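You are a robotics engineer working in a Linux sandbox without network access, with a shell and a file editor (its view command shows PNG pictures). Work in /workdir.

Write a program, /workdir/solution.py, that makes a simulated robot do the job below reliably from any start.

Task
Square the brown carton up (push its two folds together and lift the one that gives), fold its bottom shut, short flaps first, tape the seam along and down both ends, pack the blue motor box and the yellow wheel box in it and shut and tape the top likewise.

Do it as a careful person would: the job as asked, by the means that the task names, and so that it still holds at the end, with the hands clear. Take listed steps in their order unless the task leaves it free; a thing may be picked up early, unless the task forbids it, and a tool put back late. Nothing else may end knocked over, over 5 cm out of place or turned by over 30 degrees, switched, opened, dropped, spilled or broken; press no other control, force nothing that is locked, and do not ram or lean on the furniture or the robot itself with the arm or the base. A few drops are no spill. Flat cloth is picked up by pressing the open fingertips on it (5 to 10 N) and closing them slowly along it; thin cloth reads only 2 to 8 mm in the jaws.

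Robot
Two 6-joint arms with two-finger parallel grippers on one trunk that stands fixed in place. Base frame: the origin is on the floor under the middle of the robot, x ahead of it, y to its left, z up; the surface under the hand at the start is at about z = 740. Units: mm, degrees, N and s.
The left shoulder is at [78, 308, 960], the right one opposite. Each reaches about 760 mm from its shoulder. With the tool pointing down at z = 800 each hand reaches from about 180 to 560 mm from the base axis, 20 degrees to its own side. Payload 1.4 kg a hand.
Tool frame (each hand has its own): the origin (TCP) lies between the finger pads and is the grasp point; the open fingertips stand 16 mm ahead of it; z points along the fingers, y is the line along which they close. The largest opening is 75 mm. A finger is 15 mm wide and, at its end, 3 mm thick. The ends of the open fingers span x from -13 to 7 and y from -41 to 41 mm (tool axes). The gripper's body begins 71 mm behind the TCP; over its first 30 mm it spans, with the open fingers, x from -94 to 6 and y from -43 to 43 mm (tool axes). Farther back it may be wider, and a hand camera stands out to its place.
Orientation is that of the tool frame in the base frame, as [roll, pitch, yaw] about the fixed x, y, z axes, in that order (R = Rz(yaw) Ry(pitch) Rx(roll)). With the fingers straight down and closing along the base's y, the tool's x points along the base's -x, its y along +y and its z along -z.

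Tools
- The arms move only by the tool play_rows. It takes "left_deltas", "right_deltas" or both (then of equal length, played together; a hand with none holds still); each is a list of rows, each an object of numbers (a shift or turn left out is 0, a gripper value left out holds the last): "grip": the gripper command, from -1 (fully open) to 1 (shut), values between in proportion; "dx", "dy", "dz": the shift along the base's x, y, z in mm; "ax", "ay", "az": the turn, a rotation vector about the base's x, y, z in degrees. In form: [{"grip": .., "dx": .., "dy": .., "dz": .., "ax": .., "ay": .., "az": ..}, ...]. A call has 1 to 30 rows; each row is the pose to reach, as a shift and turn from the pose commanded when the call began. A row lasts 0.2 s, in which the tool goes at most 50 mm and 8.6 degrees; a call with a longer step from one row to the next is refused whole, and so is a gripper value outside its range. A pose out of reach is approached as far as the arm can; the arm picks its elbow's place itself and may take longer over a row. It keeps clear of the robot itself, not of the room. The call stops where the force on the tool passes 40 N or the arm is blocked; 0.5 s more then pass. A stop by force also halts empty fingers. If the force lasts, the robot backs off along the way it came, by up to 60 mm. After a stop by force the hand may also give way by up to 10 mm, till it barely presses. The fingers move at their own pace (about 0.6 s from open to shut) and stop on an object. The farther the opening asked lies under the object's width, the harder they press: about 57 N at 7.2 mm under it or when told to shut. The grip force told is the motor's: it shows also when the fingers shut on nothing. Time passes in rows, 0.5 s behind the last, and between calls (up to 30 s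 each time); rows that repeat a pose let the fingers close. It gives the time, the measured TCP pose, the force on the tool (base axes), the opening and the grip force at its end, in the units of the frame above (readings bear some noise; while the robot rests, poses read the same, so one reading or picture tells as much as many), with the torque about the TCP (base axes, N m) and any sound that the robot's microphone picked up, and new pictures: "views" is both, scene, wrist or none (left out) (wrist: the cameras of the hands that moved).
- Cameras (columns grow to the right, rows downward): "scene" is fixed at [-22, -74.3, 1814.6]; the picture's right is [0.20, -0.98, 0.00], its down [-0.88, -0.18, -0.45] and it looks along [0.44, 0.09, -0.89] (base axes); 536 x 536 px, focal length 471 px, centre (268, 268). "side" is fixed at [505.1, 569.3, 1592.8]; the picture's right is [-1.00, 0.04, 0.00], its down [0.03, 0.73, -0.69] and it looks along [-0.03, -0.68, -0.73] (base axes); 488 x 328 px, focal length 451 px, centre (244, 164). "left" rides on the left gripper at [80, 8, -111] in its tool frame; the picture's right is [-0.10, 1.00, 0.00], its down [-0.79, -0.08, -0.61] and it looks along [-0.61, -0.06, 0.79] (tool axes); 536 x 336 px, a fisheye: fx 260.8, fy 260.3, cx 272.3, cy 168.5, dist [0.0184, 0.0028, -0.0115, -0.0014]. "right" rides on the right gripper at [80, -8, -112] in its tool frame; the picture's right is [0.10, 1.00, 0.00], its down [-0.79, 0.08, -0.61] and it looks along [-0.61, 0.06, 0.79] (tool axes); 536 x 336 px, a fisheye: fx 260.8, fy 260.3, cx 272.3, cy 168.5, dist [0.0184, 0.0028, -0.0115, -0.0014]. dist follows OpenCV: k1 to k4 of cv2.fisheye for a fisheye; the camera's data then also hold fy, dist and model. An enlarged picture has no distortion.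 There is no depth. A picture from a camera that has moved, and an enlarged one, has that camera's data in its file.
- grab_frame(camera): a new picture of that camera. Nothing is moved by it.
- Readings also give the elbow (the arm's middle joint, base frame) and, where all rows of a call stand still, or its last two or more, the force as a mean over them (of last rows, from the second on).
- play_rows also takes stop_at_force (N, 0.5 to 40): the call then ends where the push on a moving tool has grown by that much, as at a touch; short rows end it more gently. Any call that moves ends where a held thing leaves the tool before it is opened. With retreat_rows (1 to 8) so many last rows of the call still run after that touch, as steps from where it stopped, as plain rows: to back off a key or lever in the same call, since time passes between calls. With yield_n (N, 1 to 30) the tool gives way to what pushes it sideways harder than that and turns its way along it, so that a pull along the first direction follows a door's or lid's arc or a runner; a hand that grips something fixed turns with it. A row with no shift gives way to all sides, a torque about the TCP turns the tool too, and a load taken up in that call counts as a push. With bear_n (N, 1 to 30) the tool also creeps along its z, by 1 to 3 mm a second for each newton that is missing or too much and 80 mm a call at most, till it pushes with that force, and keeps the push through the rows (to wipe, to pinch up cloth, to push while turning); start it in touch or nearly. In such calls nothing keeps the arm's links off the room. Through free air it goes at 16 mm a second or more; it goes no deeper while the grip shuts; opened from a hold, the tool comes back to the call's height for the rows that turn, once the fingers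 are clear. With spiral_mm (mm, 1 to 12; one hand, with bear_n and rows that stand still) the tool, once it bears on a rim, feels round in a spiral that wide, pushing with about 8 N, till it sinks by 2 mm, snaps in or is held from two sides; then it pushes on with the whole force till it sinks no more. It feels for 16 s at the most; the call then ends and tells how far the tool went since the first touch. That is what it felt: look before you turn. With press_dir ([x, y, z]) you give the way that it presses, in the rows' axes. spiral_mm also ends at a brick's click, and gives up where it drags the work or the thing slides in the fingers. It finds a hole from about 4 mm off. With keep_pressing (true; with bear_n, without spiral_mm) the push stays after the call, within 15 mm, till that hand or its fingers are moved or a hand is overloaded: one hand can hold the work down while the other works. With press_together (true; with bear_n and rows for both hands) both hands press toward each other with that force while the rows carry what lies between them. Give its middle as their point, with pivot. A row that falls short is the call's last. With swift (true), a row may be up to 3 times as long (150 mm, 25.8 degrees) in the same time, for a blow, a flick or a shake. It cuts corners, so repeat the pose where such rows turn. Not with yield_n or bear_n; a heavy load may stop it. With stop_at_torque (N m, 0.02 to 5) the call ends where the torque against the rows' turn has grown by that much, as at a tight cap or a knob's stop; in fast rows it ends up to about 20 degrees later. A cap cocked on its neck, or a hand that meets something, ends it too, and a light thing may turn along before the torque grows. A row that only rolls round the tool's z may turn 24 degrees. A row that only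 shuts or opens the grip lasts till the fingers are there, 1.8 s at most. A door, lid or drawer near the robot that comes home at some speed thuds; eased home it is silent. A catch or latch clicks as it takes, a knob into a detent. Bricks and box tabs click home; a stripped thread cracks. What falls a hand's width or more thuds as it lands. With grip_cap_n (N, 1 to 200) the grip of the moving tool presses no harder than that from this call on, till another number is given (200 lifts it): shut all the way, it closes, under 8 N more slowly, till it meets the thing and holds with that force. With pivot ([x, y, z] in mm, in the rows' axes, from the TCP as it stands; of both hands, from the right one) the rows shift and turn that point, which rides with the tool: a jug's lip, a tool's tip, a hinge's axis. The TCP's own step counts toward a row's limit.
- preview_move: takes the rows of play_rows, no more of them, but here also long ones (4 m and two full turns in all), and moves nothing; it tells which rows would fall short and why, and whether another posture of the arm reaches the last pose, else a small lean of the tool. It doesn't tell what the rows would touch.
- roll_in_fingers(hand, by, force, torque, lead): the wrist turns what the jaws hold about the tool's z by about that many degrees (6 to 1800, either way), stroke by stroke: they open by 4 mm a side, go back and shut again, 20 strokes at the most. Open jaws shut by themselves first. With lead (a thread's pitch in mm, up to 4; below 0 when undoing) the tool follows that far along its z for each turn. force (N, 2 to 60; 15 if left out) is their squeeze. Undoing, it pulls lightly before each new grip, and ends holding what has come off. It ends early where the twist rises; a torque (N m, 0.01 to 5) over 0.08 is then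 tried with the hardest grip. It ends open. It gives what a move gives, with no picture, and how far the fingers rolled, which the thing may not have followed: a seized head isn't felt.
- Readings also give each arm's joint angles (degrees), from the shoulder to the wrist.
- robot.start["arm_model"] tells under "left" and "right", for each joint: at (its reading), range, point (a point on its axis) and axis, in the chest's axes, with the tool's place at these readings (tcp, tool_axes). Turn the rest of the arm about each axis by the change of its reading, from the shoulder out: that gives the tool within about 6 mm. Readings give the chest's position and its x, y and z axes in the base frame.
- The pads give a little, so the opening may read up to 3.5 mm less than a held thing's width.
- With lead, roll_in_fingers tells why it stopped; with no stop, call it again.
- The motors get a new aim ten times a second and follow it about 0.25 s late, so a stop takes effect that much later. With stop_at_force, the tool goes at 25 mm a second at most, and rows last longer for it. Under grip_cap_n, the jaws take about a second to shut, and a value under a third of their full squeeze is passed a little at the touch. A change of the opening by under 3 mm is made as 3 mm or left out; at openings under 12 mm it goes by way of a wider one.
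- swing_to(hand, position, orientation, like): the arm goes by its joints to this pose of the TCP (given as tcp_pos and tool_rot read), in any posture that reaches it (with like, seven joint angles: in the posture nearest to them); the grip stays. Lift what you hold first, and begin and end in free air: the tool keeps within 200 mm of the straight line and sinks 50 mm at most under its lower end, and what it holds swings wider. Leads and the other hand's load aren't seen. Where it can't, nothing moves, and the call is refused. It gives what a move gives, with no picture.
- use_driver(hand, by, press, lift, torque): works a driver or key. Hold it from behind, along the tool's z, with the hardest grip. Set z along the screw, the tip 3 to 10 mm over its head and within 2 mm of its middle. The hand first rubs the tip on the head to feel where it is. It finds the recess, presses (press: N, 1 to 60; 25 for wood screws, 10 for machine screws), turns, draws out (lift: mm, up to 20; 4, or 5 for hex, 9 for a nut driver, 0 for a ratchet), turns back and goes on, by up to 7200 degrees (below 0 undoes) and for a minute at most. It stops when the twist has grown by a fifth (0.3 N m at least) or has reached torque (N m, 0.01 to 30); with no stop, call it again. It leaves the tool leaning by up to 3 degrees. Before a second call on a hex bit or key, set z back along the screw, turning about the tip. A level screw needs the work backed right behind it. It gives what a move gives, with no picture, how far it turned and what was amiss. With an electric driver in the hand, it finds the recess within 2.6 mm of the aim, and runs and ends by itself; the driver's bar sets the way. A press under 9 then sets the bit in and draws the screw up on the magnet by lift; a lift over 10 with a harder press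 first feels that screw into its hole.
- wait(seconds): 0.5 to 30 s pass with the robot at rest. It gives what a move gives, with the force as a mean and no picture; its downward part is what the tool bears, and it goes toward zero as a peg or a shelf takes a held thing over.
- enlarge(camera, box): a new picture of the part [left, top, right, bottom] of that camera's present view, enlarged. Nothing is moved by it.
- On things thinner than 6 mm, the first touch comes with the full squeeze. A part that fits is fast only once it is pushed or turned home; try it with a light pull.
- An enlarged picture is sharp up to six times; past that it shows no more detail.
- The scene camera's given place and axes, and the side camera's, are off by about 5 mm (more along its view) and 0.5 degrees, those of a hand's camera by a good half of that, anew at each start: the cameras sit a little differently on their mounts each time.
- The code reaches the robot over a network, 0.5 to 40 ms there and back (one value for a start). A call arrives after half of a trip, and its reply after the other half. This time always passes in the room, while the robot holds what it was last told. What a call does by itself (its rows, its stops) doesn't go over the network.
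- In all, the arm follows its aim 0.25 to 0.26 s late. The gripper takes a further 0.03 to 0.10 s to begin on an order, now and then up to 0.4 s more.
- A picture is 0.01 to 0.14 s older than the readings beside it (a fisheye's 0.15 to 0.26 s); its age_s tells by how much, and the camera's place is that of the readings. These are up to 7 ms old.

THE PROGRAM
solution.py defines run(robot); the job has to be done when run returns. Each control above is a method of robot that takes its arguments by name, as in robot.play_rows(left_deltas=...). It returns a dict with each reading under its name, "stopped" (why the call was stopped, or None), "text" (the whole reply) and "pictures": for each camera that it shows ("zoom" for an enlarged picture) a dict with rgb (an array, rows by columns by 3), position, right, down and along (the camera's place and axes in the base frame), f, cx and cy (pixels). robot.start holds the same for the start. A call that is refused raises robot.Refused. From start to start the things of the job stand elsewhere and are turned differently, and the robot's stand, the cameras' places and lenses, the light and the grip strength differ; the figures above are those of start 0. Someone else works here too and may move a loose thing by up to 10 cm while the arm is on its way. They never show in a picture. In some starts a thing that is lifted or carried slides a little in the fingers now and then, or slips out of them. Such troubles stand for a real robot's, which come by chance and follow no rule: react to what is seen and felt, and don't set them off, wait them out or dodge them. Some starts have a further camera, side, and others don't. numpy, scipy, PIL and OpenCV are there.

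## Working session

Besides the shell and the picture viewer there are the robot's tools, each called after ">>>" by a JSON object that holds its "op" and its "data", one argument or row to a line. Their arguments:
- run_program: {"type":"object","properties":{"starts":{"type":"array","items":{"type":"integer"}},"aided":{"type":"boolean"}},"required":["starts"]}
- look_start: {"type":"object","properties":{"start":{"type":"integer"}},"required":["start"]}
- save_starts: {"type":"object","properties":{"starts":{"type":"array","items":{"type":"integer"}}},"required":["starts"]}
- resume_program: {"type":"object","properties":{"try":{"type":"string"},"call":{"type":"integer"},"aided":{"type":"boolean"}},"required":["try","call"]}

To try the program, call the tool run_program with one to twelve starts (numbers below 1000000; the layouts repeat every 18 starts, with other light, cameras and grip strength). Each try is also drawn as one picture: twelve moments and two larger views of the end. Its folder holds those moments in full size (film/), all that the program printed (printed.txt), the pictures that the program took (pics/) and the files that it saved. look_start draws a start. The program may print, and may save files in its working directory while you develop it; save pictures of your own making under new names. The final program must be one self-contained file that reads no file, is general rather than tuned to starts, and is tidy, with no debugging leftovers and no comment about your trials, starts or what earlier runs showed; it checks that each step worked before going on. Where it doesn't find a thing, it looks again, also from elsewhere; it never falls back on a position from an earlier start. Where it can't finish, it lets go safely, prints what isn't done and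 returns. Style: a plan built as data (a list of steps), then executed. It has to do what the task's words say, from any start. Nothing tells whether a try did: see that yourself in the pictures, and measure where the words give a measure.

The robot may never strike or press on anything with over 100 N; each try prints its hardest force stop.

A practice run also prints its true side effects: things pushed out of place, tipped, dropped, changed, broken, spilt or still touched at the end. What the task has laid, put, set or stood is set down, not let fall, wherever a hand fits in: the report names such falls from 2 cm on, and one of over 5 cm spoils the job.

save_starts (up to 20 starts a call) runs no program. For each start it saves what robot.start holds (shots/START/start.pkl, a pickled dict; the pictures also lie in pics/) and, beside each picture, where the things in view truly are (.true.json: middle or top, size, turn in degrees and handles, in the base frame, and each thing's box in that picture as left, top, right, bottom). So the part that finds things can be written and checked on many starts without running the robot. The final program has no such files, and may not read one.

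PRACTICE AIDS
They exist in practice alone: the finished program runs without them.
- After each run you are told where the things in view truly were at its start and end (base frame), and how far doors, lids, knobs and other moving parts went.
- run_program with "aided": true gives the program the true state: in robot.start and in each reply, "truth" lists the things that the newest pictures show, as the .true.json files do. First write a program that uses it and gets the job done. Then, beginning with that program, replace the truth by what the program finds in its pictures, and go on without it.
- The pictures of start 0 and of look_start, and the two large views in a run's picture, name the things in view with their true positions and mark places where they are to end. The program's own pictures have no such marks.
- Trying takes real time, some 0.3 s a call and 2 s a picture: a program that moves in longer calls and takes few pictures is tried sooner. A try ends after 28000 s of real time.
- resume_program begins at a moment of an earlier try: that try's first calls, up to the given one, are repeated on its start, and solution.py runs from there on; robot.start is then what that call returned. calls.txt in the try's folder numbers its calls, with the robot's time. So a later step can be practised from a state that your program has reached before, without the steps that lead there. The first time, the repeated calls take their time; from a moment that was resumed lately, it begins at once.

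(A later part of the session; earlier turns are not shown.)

```bash
cd /workdir && ls && wc -l src/* dev/*.py dev/*.sh
```

```text
dev
pics
runs
shots
solution.py
src
start0
v
   120 src/10_geometry.py
   117 src/20_arm.py
   127 src/30_plan.py
    87 src/40_hands.py
   205 src/50_things.py
   233 src/55_sight.py
   123 src/56_calibration.py
    35 src/58_eyes.py
   272 src/60_strokes.py
   123 src/65_places.py
   529 src/70_job.py
    16 dev/allm.py
    39 dev/c1.py
    41 dev/cal1.py
    43 dev/cal2.py
    43 dev/cam.py
    21 dev/dry.py
    26 dev/dry2.py
    40 dev/dv.py
    64 dev/dv2.py
    17 dev/e1.py
    21 dev/e10.py
    20 dev/e11.py
    15 dev/e12.py
    22 dev/e13.py
    18 dev/e14.py
    26 dev/e15.py
    22 dev/e16.py
    17 dev/e17.py
    39 dev/e18.py
    27 dev/e19.py
    23 dev/e2.py
    23 dev/e20.py
    22 dev/e21.py
    22 dev/e22.py
    25 dev/e3.py
    11 dev/e4.py
    20 dev/e5.py
    23 dev/e6.py
    19 dev/e7.py
    17 dev/e8.py
    19 dev/e9.py
     7 dev/ed.py
    20 dev/f1.py
     8 dev/f2.py
     8 dev/f3.py
    12 dev/f4.py
    21 dev/g1.py
    14 dev/g2.py
    49 dev/gun.py
     8 dev/h1.py
   110 dev/head.py
   110 dev/kin.py
    14 dev/lay.py
     5 dev/lay2.py
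    21 dev/maps.py
    12 dev/maps2.py
    21 dev/places.py
    18 dev/sheet.py
    10 dev/show.py
    10 dev/t2.py
    10 dev/t_kin.py
   114 dev/xb.py
    21 dev/mk.sh
    20 dev/mk2.sh
  3415 total
```

```bash
cd /workdir && cat src/10_geometry* src/20_arm* src/30_plan*
```

```text
import contextlib
import itertools
import math
from collections import namedtuple

import cv2
import numpy as np
from scipy.optimize import least_squares
from scipy.spatial.transform import Rotation

# ----------------------------------------------------------------------------------------- geometry
# Lengths are in mm, angles in degrees and forces in N, all in the base frame.

D2R = math.pi / 180
UP = np.array([0.0, 0.0, 1.0])
FLAT = np.array([1.0, 1.0, 0.0])
TABLE = 740.0


def vec(*values):
    return np.array(values, float)


def size(v):
    return np.linalg.norm(v, axis=-1)


def unit(v):
    v = np.asarray(v, float)
    return v / (size(v)[..., None] + 1e-12)


def dot(a, b):
    return np.sum(a * b, -1)


def sin(angle):
    return np.sin(np.multiply(angle, D2R))


def cos(angle):
    return np.cos(np.multiply(angle, D2R))


def atan2(y, x):
    return np.arctan2(y, x) / D2R


def wrap(angle, period=360):
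    return (angle + period / 2) % period - period / 2


def mix(a, b, angle):
    """The direction a, turned by an angle towards the direction b at right angles to it."""
    return a * cos(angle)[..., None] + b * sin(angle)[..., None]


def heading(angle):
    return mix(vec(1, 0, 0), vec(0, 1, 0), angle)


def bearing(v):
    return atan2(v[..., 1], v[..., 0])


def turn(rotvec):
    rotvec = np.asarray(rotvec, float)
    return Rotation.from_rotvec(rotvec.reshape(-1, 3) * D2R).as_matrix().reshape(rotvec.shape + (3,))


def turn_between(start, end):
    return Rotation.from_matrix(end @ start.T).as_rotvec() / D2R


def axes(z, x):
    """The orientation whose z axis is z and whose x axis is as near to x as it can be."""
    z = unit(z)
    x = unit(x - z * dot(x, z))
    return np.column_stack([x, np.cross(z, x), z])


def lattice(centre, reach, step):
    offsets = np.arange(-reach, reach + 1, step)
    return centre * FLAT + np.array([(x, y, 0) for x in offsets for y in offsets])


Solid = namedtuple('Solid', 'centre axes half')


def block(centre, yaw, *lengths):
    return Solid(centre, turn(UP * yaw), vec(*lengths) / 2)


def corners(solid):
    return solid.centre + (np.array(list(itertools.product((-1, 1), repeat=3))) * solid.half) @ solid.axes.T


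def distance(points, solids):
    """Signed distance from each point to the nearest solid."""
    flat = points.reshape(-1, 3).astype(np.float32)
    best = np.full(len(flat), 500, np.float32)
    for centre, R, half in solids:
        x, y, z = np.abs(R.T.astype(np.float32) @ flat.T - (centre @ R).astype(np.float32)[:, None]) \
            - half.astype(np.float32)[:, None]
        outside = np.sqrt(np.maximum(x, 0) ** 2 + np.maximum(y, 0) ** 2 + np.maximum(z, 0) ** 2)
        np.minimum(best, outside + np.minimum(np.maximum(np.maximum(x, y), z), 0), out=best)
    return best.reshape(points.shape[:-1])


def search(cost, start, spread, rounds=10, crowd=120, shrink=0.72):
    """Minimises a cost that rates many candidates at once, by a narrowing random search."""
    noise = np.random.default_rng(0)
    best = np.atleast_2d(np.asarray(start, float))
    for i in range(rounds):
        parents = best[noise.integers(len(best), size=crowd)]
        tried = np.vstack([best, parents + noise.normal(size=parents.shape) * spread * shrink ** i])
        best = tried[np.argsort(cost(tried))[:4]]
    return best[0]


# ---------------------------------------------------------------------------------------- arm model

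SIDE = {'left': 1.0, 'right': -1.0}
OTHER = {'left': 'right', 'right': 'left'}
MOUNT = {hand: vec(60, 300 * side, 960) for hand, side in SIDE.items()}
LOWEST, HIGHEST = vec(-148, -88, 22, -88, 2, -118), vec(173, 118, 175, 88, 178, 118)
OFFSETS = {}                                               # true joint angles less the read ones
SHOULDER, UPPER_ARM, FOREARM, CRANK, WRIST = 20.0, 264.0, 252.2, 13.76, 74.0
TOOL = vec(44.5, 0, 166.1)
STIFFNESS = vec(245, 240, 135, 17, 15, 10) * 1000 * D2R    # N mm for each degree
WIDEST = 75.0
TIP = vec(2, 0, 12)                                        # middle of the shut fingers' end
EYE = vec(80, 0, -111)                                     # the hand's camera
TRUNK = [block(vec(25, 0, 865), 0, 270, 840, 64), block(vec(-60, 0, 1350), 0, 90, 90, 1000)] \
    + [block(mount - UP * 20, 0, 110, 110, 130) for mount in MOUNT.values()]

# The hand as balls (x, y, z, radius) in the tool frame; a finger's y counts from its pad.
FINGER = np.array([(x, y, z, r) for xs, y, z, r in (
    ((2, -8), 3, -6, 5), ((2, -12, -26), 4, -22, 6), ((0, -21, -42), 9, -41, 10),
    ((-5, -30, -55, -78), 15, -61, 15)) for x in xs], float)
PALM = np.array([(x, y, -83, 14) for x in (-7, -32, -57, -81) for y in (-31, 0, 31)] + [
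    (-44.5, 0, -112, 31), (-44.5, 0, -140, 32),
    (10, 0, -115, 13), (35, 0, -117, 13), (60, 0, -120, 13), (87, 0, -123, 19)], float)
# The arm as balls: after which joint, how far towards the next one, radius.
LIMBS = ((1, 0.6, 45), (1, 1.0, 52), (2, 0.25, 42), (2, 0.5, 42), (2, 0.75, 42), (2, 1.0, 45),
         (3, 0.5, 42), (4, 0.0, 35), (4, 0.5, 34), (4, 1.0, 36))

Chain = namedtuple('Chain', 'tcp R origins axes')


def chain(hand, q):
    """Tool pose, joint origins and joint axes for joint angles."""
    side = SIDE[hand]
    q = np.moveaxis(np.asarray(q, float), -1, 0)
    out = heading(-side * q[0])
    across = np.cross(UP, out)
    pitch = q[1] + q[2] + q[3]
    shoulder = MOUNT[hand] + SHOULDER * out
    elbow = shoulder + UPPER_ARM * mix(UP, out, q[1])
    wrist = elbow + FOREARM * mix(UP, out, q[1] + q[2] - CRANK)
    hub = wrist + WRIST * mix(UP, out, pitch)
    under = mix(UP, out, pitch + 90)
    z = mix(mix(UP, out, pitch), across, side * (q[4] - 90))
    x = mix(under, np.cross(z, under), -side * q[5])
    R = np.stack([x, np.cross(z, x), z], -1)
    motor = hub - 72 * under
    return Chain(hub + R @ TOOL, R, np.stack([MOUNT[hand] + 0 * out, shoulder, elbow, wrist, motor, hub], -2),
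                 np.stack([-side * UP + 0 * out, across, across, across, -side * under, -side * z], -2))


def joints(hand, tcp, R):
    """Joint angles for a tool pose, and how much farther the arm could stretch."""
    side = SIDE[hand]
    hub = tcp - R @ TOOL - MOUNT[hand]
    out = unit(hub * FLAT)
    x, z = R[..., 0], R[..., 2]
    pitch = atan2(dot(z, out), z[..., 2]) % 360
    ahead = dot(hub, out) - SHOULDER - WRIST * sin(pitch)
    above = hub[..., 2] - WRIST * cos(pitch)
    span = np.hypot(ahead, above)
    bend = np.arccos(np.clip((span ** 2 - UPPER_ARM ** 2 - FOREARM ** 2) / (2 * UPPER_ARM * FOREARM), -1, 1)) / D2R
    lift = atan2(ahead, above) - atan2(FOREARM * sin(bend), UPPER_ARM + FOREARM * cos(bend))
    swing = np.arcsin(np.clip(dot(z, np.cross(UP, out)), -1, 1)) / D2R
    under = mix(UP, out, pitch + 90)
    roll = atan2(dot(np.cross(under, x), z), dot(under, x))
    q = np.stack([-side * bearing(hub), lift, bend + CRANK, pitch - lift - bend - CRANK,
                  90 + side * swing, -side * roll], -1)
    return q, UPPER_ARM + FOREARM - span


def give(links, at, force):
    """How far the soft joints must be told beyond their angles to push with a force at a point."""
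    return dot(np.cross(links.axes, at[..., None, :] - links.origins), force[..., None, :]) / STIFFNESS


def slack(hand, q):
    return np.minimum(q - OFFSETS[hand] - LOWEST, HIGHEST - q + OFFSETS[hand]).min(-1)


def hull(links, width, load=()):
    """Centres and radii of balls that cover the hand, what it holds and the arm."""
    fingers = [(FINGER + vec(0, width / 2, 0, 0)) * vec(1, sign, 1, 1) for sign in (1, -1)]
    balls = np.vstack(fingers + [PALM, np.reshape(load, (-1, 4))])
    centres = links.tcp[..., None, :] + balls[:, :3] @ np.swapaxes(links.R, -1, -2)
    o = links.origins
    limbs = np.stack([o[..., k, :] * (1 - u) + o[..., k + 1, :] * u for k, u, _ in LIMBS], -2)
    return np.concatenate([centres, limbs], -2), np.append(balls[:, 3], [r for _, _, r in LIMBS])


def arm_solids(hand, q, width=WIDEST):
    """An arm as an obstacle for the other one."""
    links = chain(hand, q)
    parts = [Solid(links.tcp + links.R @ vec(*centre), links.R, vec(*half)) for centre, half in (
        ((-10, 0, -8), (20, width / 2 + 10, 24)), ((-42, 0, -62), (52, max(45, width / 2 + 30), 32)),
        ((-44, 0, -135), (32, 32, 45)), ((50, 0, -120), (55, 20, 20)))]
    for k in (1, 2, 3, 4):
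        a, b = links.origins[k:k + 2]
        parts.append(Solid((a + b) / 2, axes(b - a, links.axes[3]), vec(38, 38, size(b - a) / 2 + 32)))
    return parts


def arm_parts(hand, q, width):
    """An arm as it hides things in a picture."""
    links = chain(hand, q)
    finger = (FINGER[:, None, :3] + (FINGER[:, None, 3:] + 1) * np.vstack([np.eye(3), -np.eye(3)])).reshape(-1, 3)
    finger = np.vstack([finger, [(x, y, 17) for x in (-5, 8) for y in (-1, 4)]]) + vec(0, width / 2, 0)
    rail = corners(block(vec(-44, 0, -84), 0, 108, 96, 32))
    return [links.tcp + part @ links.R.T for part in (finger, finger * vec(1, -1, 1), rail)] \
        + [corners(solid._replace(half=solid.half + 8)) for solid in arm_solids(hand, q, width)[2:]]


def moved(hand, q, by):
    """Joint angles for the same tool pose, shifted."""
    links = chain(hand, q)
    return joints(hand, links.tcp + by, links.R)[0]


# ---------------------------------------------------------------------------------- motion planning

# One station of a stroke: where the working point of the hand is, the tool's usual orientation there,
# the force with which it pushes, the jaws' opening, the shape that the work has by then, and the share
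# of the stroke's freedom to lean that applies there.
Station = namedtuple('Station', 'at R push width solids loose', defaults=(0 * UP, 0.0, (), 1.0))
Stroke = namedtuple('Stroke', 'q at point widths margin cost')


def over(value, limit):
    return np.maximum(value - limit, 0) ** 2


def shortfall(margin, wanted):
    return over(wanted, margin) + 12 * over(0, margin)


def aim(hand, stations, room, point=TIP, lean=(0, 0, 0), drift=1.0, loath=0.002, load=(), weight=None, rounds=10):
    """Joint commands for a stroke. The tool may depart from its usual orientation by up to lean about
    its own axes, so as to keep within the joints' ranges and clear of the room; drift is how much
    that departure may change along the stroke. Weight is (tool point, N) of what the hand carries."""
    at, usual, push = (np.array([station[k] for station in stations], float) for k in range(3))
    along = np.linspace(-1, 1, len(stations))[:, None] * drift
    lean = vec(*lean) * vec(*(station.loose for station in stations))[:, None]

    def rate(choice):
        away = choice[:, None, :3] + choice[:, None, 3:] * along
        tilt = away[..., :2] / np.maximum(size(away[..., :2]), 1)[..., None]
        away = np.concatenate([tilt, np.clip(away[..., 2:], -1, 1)], -1) * lean
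        R = usual @ turn(away * FLAT) @ turn(away * UP)
        q, stretch = joints(hand, at - R @ point, R)
        links = chain(hand, q)
        told = q + give(links, at, push)
        if weight:
            told = told + give(links, links.tcp + links.R @ weight[0], UP * weight[1])
        free = np.minimum(np.minimum(slack(hand, q), slack(hand, told)), 0.6 * stretch)
        far, near = [], []
        for k, station in enumerate(stations):
            centres, radii = hull(Chain(*(part[:, k] for part in links)), station.width, load)
            above = centres[..., 2] - radii - TABLE + 24 * (radii < 11)
            far.append(np.minimum(distance(centres, room) - radii, above + 8).min(-1))
            near.append((distance(centres, station.solids) - radii).min(-1))
        far, near = np.stack(far, 1), np.stack(near, 1)
        cost = (shortfall(free, 12) + 0.5 * shortfall(0.6 * stretch, 12) + shortfall(far / 2, 12)
                + shortfall(near, 12) + loath * dot(away * vec(1, 1, 0.4), away)).mean(1) \
            + 0.002 * (np.diff(q, axis=1) ** 2).sum((1, 2))
        return told, np.minimum(free, np.minimum(far, near + 3)).min(1), cost

    choice = np.zeros(6)
    if lean.any():
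        choice = search(lambda c: rate(c)[2], choice, vec(0.6, 0.6, 0.5, 0.2, 0.2, 0.15), rounds)
    told, margin, cost = rate(choice[None])
    return Stroke(told[0], at, point, [station.width for station in stations], margin[0], cost[0])


def apart(strokes):
    """The least clearance between the arms while they play their strokes in step."""
    left, right = strokes['left'], strokes['right']
    balls = [hull(chain('left', q), width) for q, width in zip(left.q, left.widths)]
    return min((distance(centres, arm_solids('right', q, width)) - radii).min()
               for (centres, radii), q, width in zip(balls, right.q, right.widths))


def route(hand, start, goal, room, width, load=()):
    """A curve in joint space through free air, and its least clearance away from its ends."""
    t = np.linspace(0, 1, 31)[:, None]
    wanted = np.minimum(45, 8 + 300 * np.minimum(t, 1 - t))[:, 0]

    def rate(bulge):
        q = start + (goal - start) * t + 3 * t * (1 - t) * ((1 - t) * bulge[:, None, :6] + t * bulge[:, None, 6:])
        centres, radii = hull(chain(hand, q), width, load)
        clear = (np.minimum(distance(centres, room), centres[..., 2] - TABLE) - radii).min(-1)
        travel = size(np.diff(centres[:, :, 0], axis=1)).sum(1)
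        cost = (shortfall(clear, wanted) + 10 * shortfall(slack(hand, q), 6)).mean(1) \
            + 0.01 * travel + 0.001 * dot(bulge, bulge)
        return q, clear, cost

    bulge = np.zeros(12)
    if (rate(bulge[None])[1][0] < 0.8 * wanted).any():
        raised = [np.tile(vec(0, -25, 5, 0, 0, 0) * k, 2) for k in range(3)]
        bulge = search(lambda b: rate(b)[2], raised, 20, rounds=9, crowd=70, shrink=0.78)
    q, clear, _ = rate(bulge[None])
    return q[0], clear[0, 3:-3].min()


def framing(links, points):
    """How many degrees points lie, on the mean, outside the band of a hand's picture that its fingers leave free."""
    x, y, z = np.moveaxis((points - links.tcp[:, None]) @ links.R - EYE, -1, 0)
    return np.sqrt(over(np.abs(atan2(y, np.hypot(x, z))), 48) + over(np.abs(atan2(-x, z) - 16), 14)).mean(-1)


def clearance(hand, q, room):
    centres, radii = hull(chain(hand, q), WIDEST)
    return (np.minimum(distance(centres, room), centres[..., 2] - TABLE) - radii).min(-1)


def viewpoint(hand, usual, room, points, facing=UP, stay=0.02):
    """A posture near the usual one from which a hand's camera sees some points of a surface."""
    def cost(q):
        links = chain(hand, q)
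        way = links.tcp + links.R @ EYE - points.mean(0)
        return 3 * framing(links, points) + shortfall(clearance(hand, q, room) / 3, 18) + shortfall(slack(hand, q), 10) \
            + 300 * over(0.5, dot(unit(way), facing)) + 0.002 * over(260, size(way)) \
            + stay * size(links.tcp - chain(hand, usual).tcp) + 0.06 * size(q - usual)

    return search(cost, usual, vec(25, 20, 20, 30, 30, 60), rounds=14, crowd=150, shrink=0.8)


def varied_views(hand, start, room, board, count):
    """Postures, as unlike each other as can be, from which a hand's camera sees the leaflet."""
    q = np.random.default_rng(count).uniform(vec(-40, -40, 40, -70, 20, -100), vec(90, 70, 160, 78, 160, 100), (80000, 6))
    links = chain(hand, q)
    way = links.tcp + links.R @ EYE - board.spot(*vec(0, 150))
    q = q[(size(way) > 260) & (size(way) < 650) & (dot(unit(way), board.normal) > 0.45) & (links.tcp[:, 2] < 1120)
          & (links.R[:, 2, 2] < 0) & (dot(links.R @ vec(-0.28, 0, 0.96), -unit(way)) > 0.7)]
    q = q[np.argsort(framing(chain(hand, q), board.spot(vec(-150, 150, -150, 150), vec(70, 70, 230, 230))))[:1500]]
    q = q[clearance(hand, q, room) > 45][:300]
    chosen, gaps = [], np.full(len(q), np.inf)
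    for _ in range(min(count, len(q))):
        chosen.append(q[gaps.argmax()])
        gaps = np.minimum(gaps, size((q - chosen[-1]) * vec(1.5, 1.5, 1, 1, 1, 0.6)))
    tour = [start]
    while chosen:
        tour.append(chosen.pop(np.argmin(size(chosen - tour[-1]))))
    return tour[1:]
```

```bash
cd /workdir && cat src/40_hands* src/50_things*
```

```text
# -------------------------------------------------------------------------------------------- hands

class Trouble(Exception):
    """A step did not go as it should."""


class Hands:
    """Plays joint paths as rows, and keeps the readings and the commanded poses. These two are the motors'
    own; the methods take and give true angles and places."""

    def __init__(self, robot):
        self.robot = robot
        self.read = dict(robot.start)
        self.told = {hand: self.reading(hand) for hand in SIDE}
        self.heard = ''
        OFFSETS.update({hand: np.zeros(6) for hand in SIDE})

    def reading(self, hand):
        return (np.array(self.read[hand + '_tcp_pos'], float),
                Rotation.from_euler('xyz', self.read[hand + '_tool_rot'], degrees=True).as_matrix())

    def angles(self, hand):
        """Where the joints are."""
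        return joints(hand, *self.reading(hand))[0] + OFFSETS[hand]

    def q(self, hand):
        """Where the joints are told to be."""
        return joints(hand, *self.told[hand])[0] + OFFSETS[hand]

    def place(self, hand, point):
        links = chain(hand, self.angles(hand))
        return links.tcp + links.R @ point

    def lag(self, hand):
        return self.reading(hand)[0] - self.told[hand][0]

    def width(self, hand):
        return self.read[hand + '_width']

    def note(self, reply):
        self.read.update(reply)
        self.heard += ''.join(line for line in reply['text'].split('\n') if line.startswith('heard'))

    def wait(self, seconds):
        self.note(self.robot.wait(seconds=seconds))

    def send(self, rows, grip=None, **options):
        """Plays lists of tool poses, one pose a row."""
        for first in range(0, len(next(iter(rows.values()))), 30):
            call = {}
            for hand, poses in rows.items():
                tcp, R = self.told[hand]
                call[hand + '_deltas'] = [
                    dict(zip(('dx', 'dy', 'dz', 'ax', 'ay', 'az'), map(float, [*(p - tcp), *turn_between(R, Q)])),
                         **({} if grip is None else {'grip': float(grip)})) for p, Q in poses[first:first + 30]]
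            reply = self.robot.play_rows(**call, **options)
            self.note(reply)
            if reply['stopped'] or 'out of reach' in reply['text']:
                print('   STOP', reply['stopped'], [l[:200] for l in reply['text'].split('\n') if 'reach' in l or 'measured' in l])  #dev
                for hand in SIDE if 'measured one' in reply['text'] else rows:
                    self.told[hand] = self.reading(hand)
                raise Trouble(reply['stopped'] or 'a pose was out of reach')
            for hand, poses in rows.items():
                self.told[hand] = poses[first:first + 30][-1]

    def follow(self, paths, pace=10, rest=0):
        """Moves the hands in step through lists of joint angles, by at most pace mm a row."""
        goals = {hand: chain(hand, np.clip(np.reshape(path, (-1, 6)) - OFFSETS[hand], LOWEST + 0.5, HIGHEST - 0.5))
                 for hand, path in paths.items()}
        rows = {hand: [self.told[hand]] for hand in paths}
        for k in range(len(next(iter(goals.values())).tcp)):
            legs = {hand: (*rows[hand][-1], goal.tcp[k] - rows[hand][-1][0],
                           turn_between(rows[hand][-1][1], goal.R[k])) for hand, goal in goals.items()}
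            count = math.ceil(max(max(size(shift) / pace, size(twist) / min(7, 2 + pace / 4), 1e-3)
                                  for _, _, shift, twist in legs.values()))
            for hand, (p, R, shift, twist) in legs.items():
                rows[hand] += [(p + shift * i / count, turn(twist * i / count) @ R) for i in range(1, count + 1)]
        self.send({hand: poses[1:] + poses[-1:] * rest for hand, poses in rows.items()})

    def relax(self, hands):
        """Takes the push off hands, where they are."""
        self.follow({hand: self.angles(hand) for hand in hands}, 20, rest=1)

    def jaws(self, hands, width, **options):
        self.send({hand: [self.told[hand]] * 4 for hand in hands}, 1 - 2 * width / WIDEST, **options)


# ------------------------------------------------------------------------------------------- things

HALF_LONG, HALF_WIDE, CARD, FLAP = 120.0, 85.0, 4.0, 86.0     # inside, to the hinges
WALL = 94.0                                                    # between a short wall's two hinges
RIM = {'bottom': TABLE + FLAP + CARD - 1 + WALL, 'top': TABLE + CARD + 1 + WALL}


class Placed:
    """A thing with a centre on the floor plan and a yaw, which is the way of its long axis."""

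    @property
    def along(self):
        return heading(self.yaw)

    @property
    def across(self):
        return heading(self.yaw - 90)

    def at(self, along=0.0, across=0.0, height=0.0):
        return self.centre + along * self.along + across * self.across + (TABLE + height) * UP

    def parts(self):
        """The thing's shape as it is seen, as lists of points with convex outlines."""
        return [corners(solid) for solid in self.bulk()]


class Sleeve(namedtuple('Sleeve', 'centre yaw angle'), Placed):
    """The carton lying on a long wall, whose middle is the centre. Its long axis points to the left;
    the short walls stand at an angle, 2 when it is flat and 90 when it is square."""
    BREADTH = 2 * FLAP + WALL + 2 * CARD
    paint = 'card'

    def corner(self, end, raised):
        """A crease: end is 1 for the left one and -1 for the right one."""
        return self.at(end * HALF_LONG, 0, CARD) + raised * 2 * HALF_WIDE * mix(-self.along, UP, self.angle)

    def parts(self):
        if self.angle < 5:
            return [corners(block(self.at(-HALF_WIDE, 0, CARD), self.yaw, 2 * (HALF_LONG + HALF_WIDE), self.BREADTH, 8))]
        return [np.array([self.corner(end, raised) + end * CARD * self.along + (2 * raised - 1) * CARD * UP
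                          + side * self.BREADTH / 2 * self.across
                          for end in (1, -1) for raised in (0, 1) for side in (1, -1)])]

    def bulk(self):
        lean, height = 2 * HALF_WIDE * cos(self.angle), 2 * HALF_WIDE * sin(self.angle) + 2 * CARD
        return [block(self.at(-lean / 2, 0, height / 2), self.yaw,
                      2 * (HALF_LONG + CARD) + abs(lean), self.BREADTH, height)]


class Carton(namedtuple('Carton', 'centre yaw end short long', defaults=(0.0, 0.0)), Placed):
    """The squared carton, standing with its bottom or top end up. Its long axis points to the left;
    short and long are the angles of the upper flaps."""
    paint = 'card'

    @property
    def rim(self):
        return RIM[self.end]

    @property
    def lid(self):
        return self.centre + UP * (self.rim + 2 * CARD)

    def hinge(self, kind, side):
        """Middle of an upper flap's hinge, and the level direction in which the flap folds."""
        if kind == 'short':
            return self.centre + side * HALF_LONG * self.along + self.rim * UP, -side * self.along
        return self.centre + side * HALF_WIDE * self.across + (self.rim + CARD) * UP, -side * self.across

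    def flap(self, kind, side, angle):
        hinge, inward = self.hinge(kind, side)
        R = axes(mix(UP, inward, angle), mix(UP, inward, angle + 90))
        breadth = 2 * (HALF_WIDE if kind == 'short' else HALF_LONG) - 6
        return Solid(hinge + R @ vec(-CARD / 2, 0, FLAP / 2), R, vec(CARD, breadth, FLAP) / 2)

    def flaps(self):
        return {(kind, side): self.flap(kind, side, getattr(self, kind)) for kind in ('short', 'long') for side in (1, -1)}

    def solids(self):
        walls = []
        for kind, side in self.flaps():
            hinge, inward = self.hinge(kind, side)
            drop = hinge[2] - TABLE
            walls.append(Solid(hinge - inward * CARD / 2 - UP * drop / 2, axes(UP, inward),
                               vec(CARD / 2, (HALF_WIDE if kind == 'short' else HALF_LONG) + CARD, drop / 2)))
        return walls + list(self.flaps().values())

    def body(self):
        height = self.rim + CARD - TABLE
        return block(self.at(0, 0, height / 2), self.yaw, 2 * (HALF_LONG + CARD), 2 * (HALF_WIDE + CARD), height)

    def parts(self):
        return [corners(solid) for solid in (self.body(), *self.flaps().values())]

    def shaft(self):
        """The open carton as a well with thick sides."""
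        height = self.rim + CARD + FLAP - TABLE
        return [block(hinge * FLAT - inward * 50 + UP * (TABLE + height / 2), bearing(inward), 100, 400, height)
                for kind in ('short', 'long') for hinge, inward in (self.hinge(kind, side) for side in (1, -1))]

    def bulk(self):
        height = self.rim + 2 * CARD + FLAP * max(cos(self.long), cos(self.short), 0) - TABLE
        return [block(self.centre + UP * (TABLE + height / 2), self.yaw,
                      2 * (HALF_LONG + CARD), 2 * (HALF_WIDE + CARD), height)]


class Box(namedtuple('Box', 'centre yaw lengths paint'), Placed):
    def bulk(self):
        return [block(self.centre + UP * (TABLE + self.lengths[2] / 2), self.yaw, *self.lengths)]


BOXES = {'blue motor box': Box(0 * UP, 0, (85.0, 52.0, 48.0), 'blue'),
         'yellow wheel box': Box(0 * UP, 0, (75.0, 50.0, 40.0), 'yellow')}


class Grip(namedtuple('Grip', 'hand flip pitch offset twist roll', defaults=(0, 0))):
    """A hold across a box's width: the tool is pitched about the jaws' line, shifted along the box,
    and, where nothing else reaches, twisted or rolled a little."""

    @property
    def cost(self):
        return 0.004 * self.pitch ** 2 + 0.02 * self.offset ** 2 + 0.15 * self.twist ** 2 + 0.25 * self.roll ** 2

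    def pose(self, box):
        R = turn(UP * (box.yaw + self.flip + self.twist)) @ turn(vec(self.roll, 0, 0)) @ axes(-UP, vec(1, 0, 0))
        return box.at(self.offset * cos(self.flip), 0, box.lengths[2] - 10), R @ turn(vec(0, self.pitch, 0))

    def load(self, box):
        tcp, R = self.pose(box)
        return np.array([(*((box.at(s, 0, box.lengths[2] / 2) - tcp) @ R), 32) for s in (-20, 20)])


# The tape gun in its own frame: x from the handle to the head, z along the roll's axle.
GUN_HEIGHT = TABLE + 29
BOSS = TABLE + 69                                              # height of the TCP on the roll's boss
HUB, ROLLER, GUN_MASS = vec(36, 8.5, 0), vec(141.5, -50.5, 0), vec(25, 0, 0)
GUN_GRIP, GUN_TOOL = vec(-38, -17, -3), axes(mix(-UP, vec(1, 0, 0), 15), vec(1, 0, 0))
GUN_WEIGHT, GUN_WIDTH = 4.0, 22.0
GUN_PARTS = [corners(block(vec(-88, -17, -5), 0, 130, 19, 38)),
             HUB + 38 * heading(np.arange(0, 360, 20)) + 24 * UP]


def in_hand(point):
    """A point of the held gun in the tool frame."""
    return (point - GUN_GRIP) @ GUN_TOOL


GUN_LOAD = np.array([(*in_hand(vec(x, y, z)), r) for x, y, z, r in (
    (-138, -17, -3, 19), (-105, -17, -3, 19), (-72, -17, -3, 19), (36, 8.5, 0, 56), (90, -25, 0, 34),
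    (141.5, -50.5, -18, 12), (141.5, -50.5, 18, 12))])


class Gun(namedtuple('Gun', 'centre yaw')):
    """The tape gun, lying on its side. It is known by its red parts, the handle and the roll's hub."""
    paint = 'red'

    def place(self, point):
        return self.centre + UP * GUN_HEIGHT + point @ turn(-UP * self.yaw)

    def parts(self):
        return [self.place(part) for part in GUN_PARTS]

    def bulk(self):
        return [block(self.place(vec(*middle)), self.yaw, *lengths) for middle, lengths in (
            ((36, 8.5, -2), (104, 104, 54)), ((-88, -17, -5), (130, 24, 44)), ((115, -35, 0), (80, 56, 56)))]


class Board(namedtuple('Board', 'centre yaw'), Placed):
    """The leaflet on its stand, given by the middle of its foot."""
    LEAN = 30

    @property
    def normal(self):
        return mix(UP, self.across, self.LEAN - 90)

    def spot(self, right, up):
        return self.at(0, 0, 4) - right[..., None] * self.along + up[..., None] * mix(UP, self.across, self.LEAN)

    def bulk(self):
        R = axes(mix(UP, self.across, self.LEAN), self.across)
        return [Solid(self.at() + R @ vec(30, 0, 152), R, vec(32, 214, 158)),
                block(self.at(0, 140, 80), self.yaw, 428, 110, 160)]


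class Bench(namedtuple('Bench', 'centre yaw board'), Placed):
    """The table, whose long axis points to the left, and what stands round it."""
    LENGTH, DEPTH = 1200.0, 600.0
    # From the table's middle, to the left and back: back wall, left wall, its shelf and brackets, cabinet.
    AROUND = (((-1500, 305, 0), (1500, 500, 2000)), ((630, -1500, 0), (900, 500, 2000)),
              ((515, -320, 1215), (700, 300, 2000)), ((580, -310, 1030), (700, 300, 1215)),
              ((-1200, -600, 0), (-790, 300, 2000)))

    def inset(self, points):
        """How far points lie behind the table's front edge."""
        return dot(points - self.centre, self.across) + self.DEPTH / 2

    def margin(self, points):
        """How far points lie from the nearest edge of the table."""
        return np.minimum(self.DEPTH / 2 - np.abs(dot(points - self.centre, self.across)),
                          self.LENGTH / 2 - np.abs(dot(points - self.centre, self.along)))

    def bulk(self):
        return self.board.bulk() + [block(self.at(*(vec(*low) + high) / 2) - TABLE * UP, self.yaw, *(vec(*high) - low))
                                    for low, high in self.AROUND]
```

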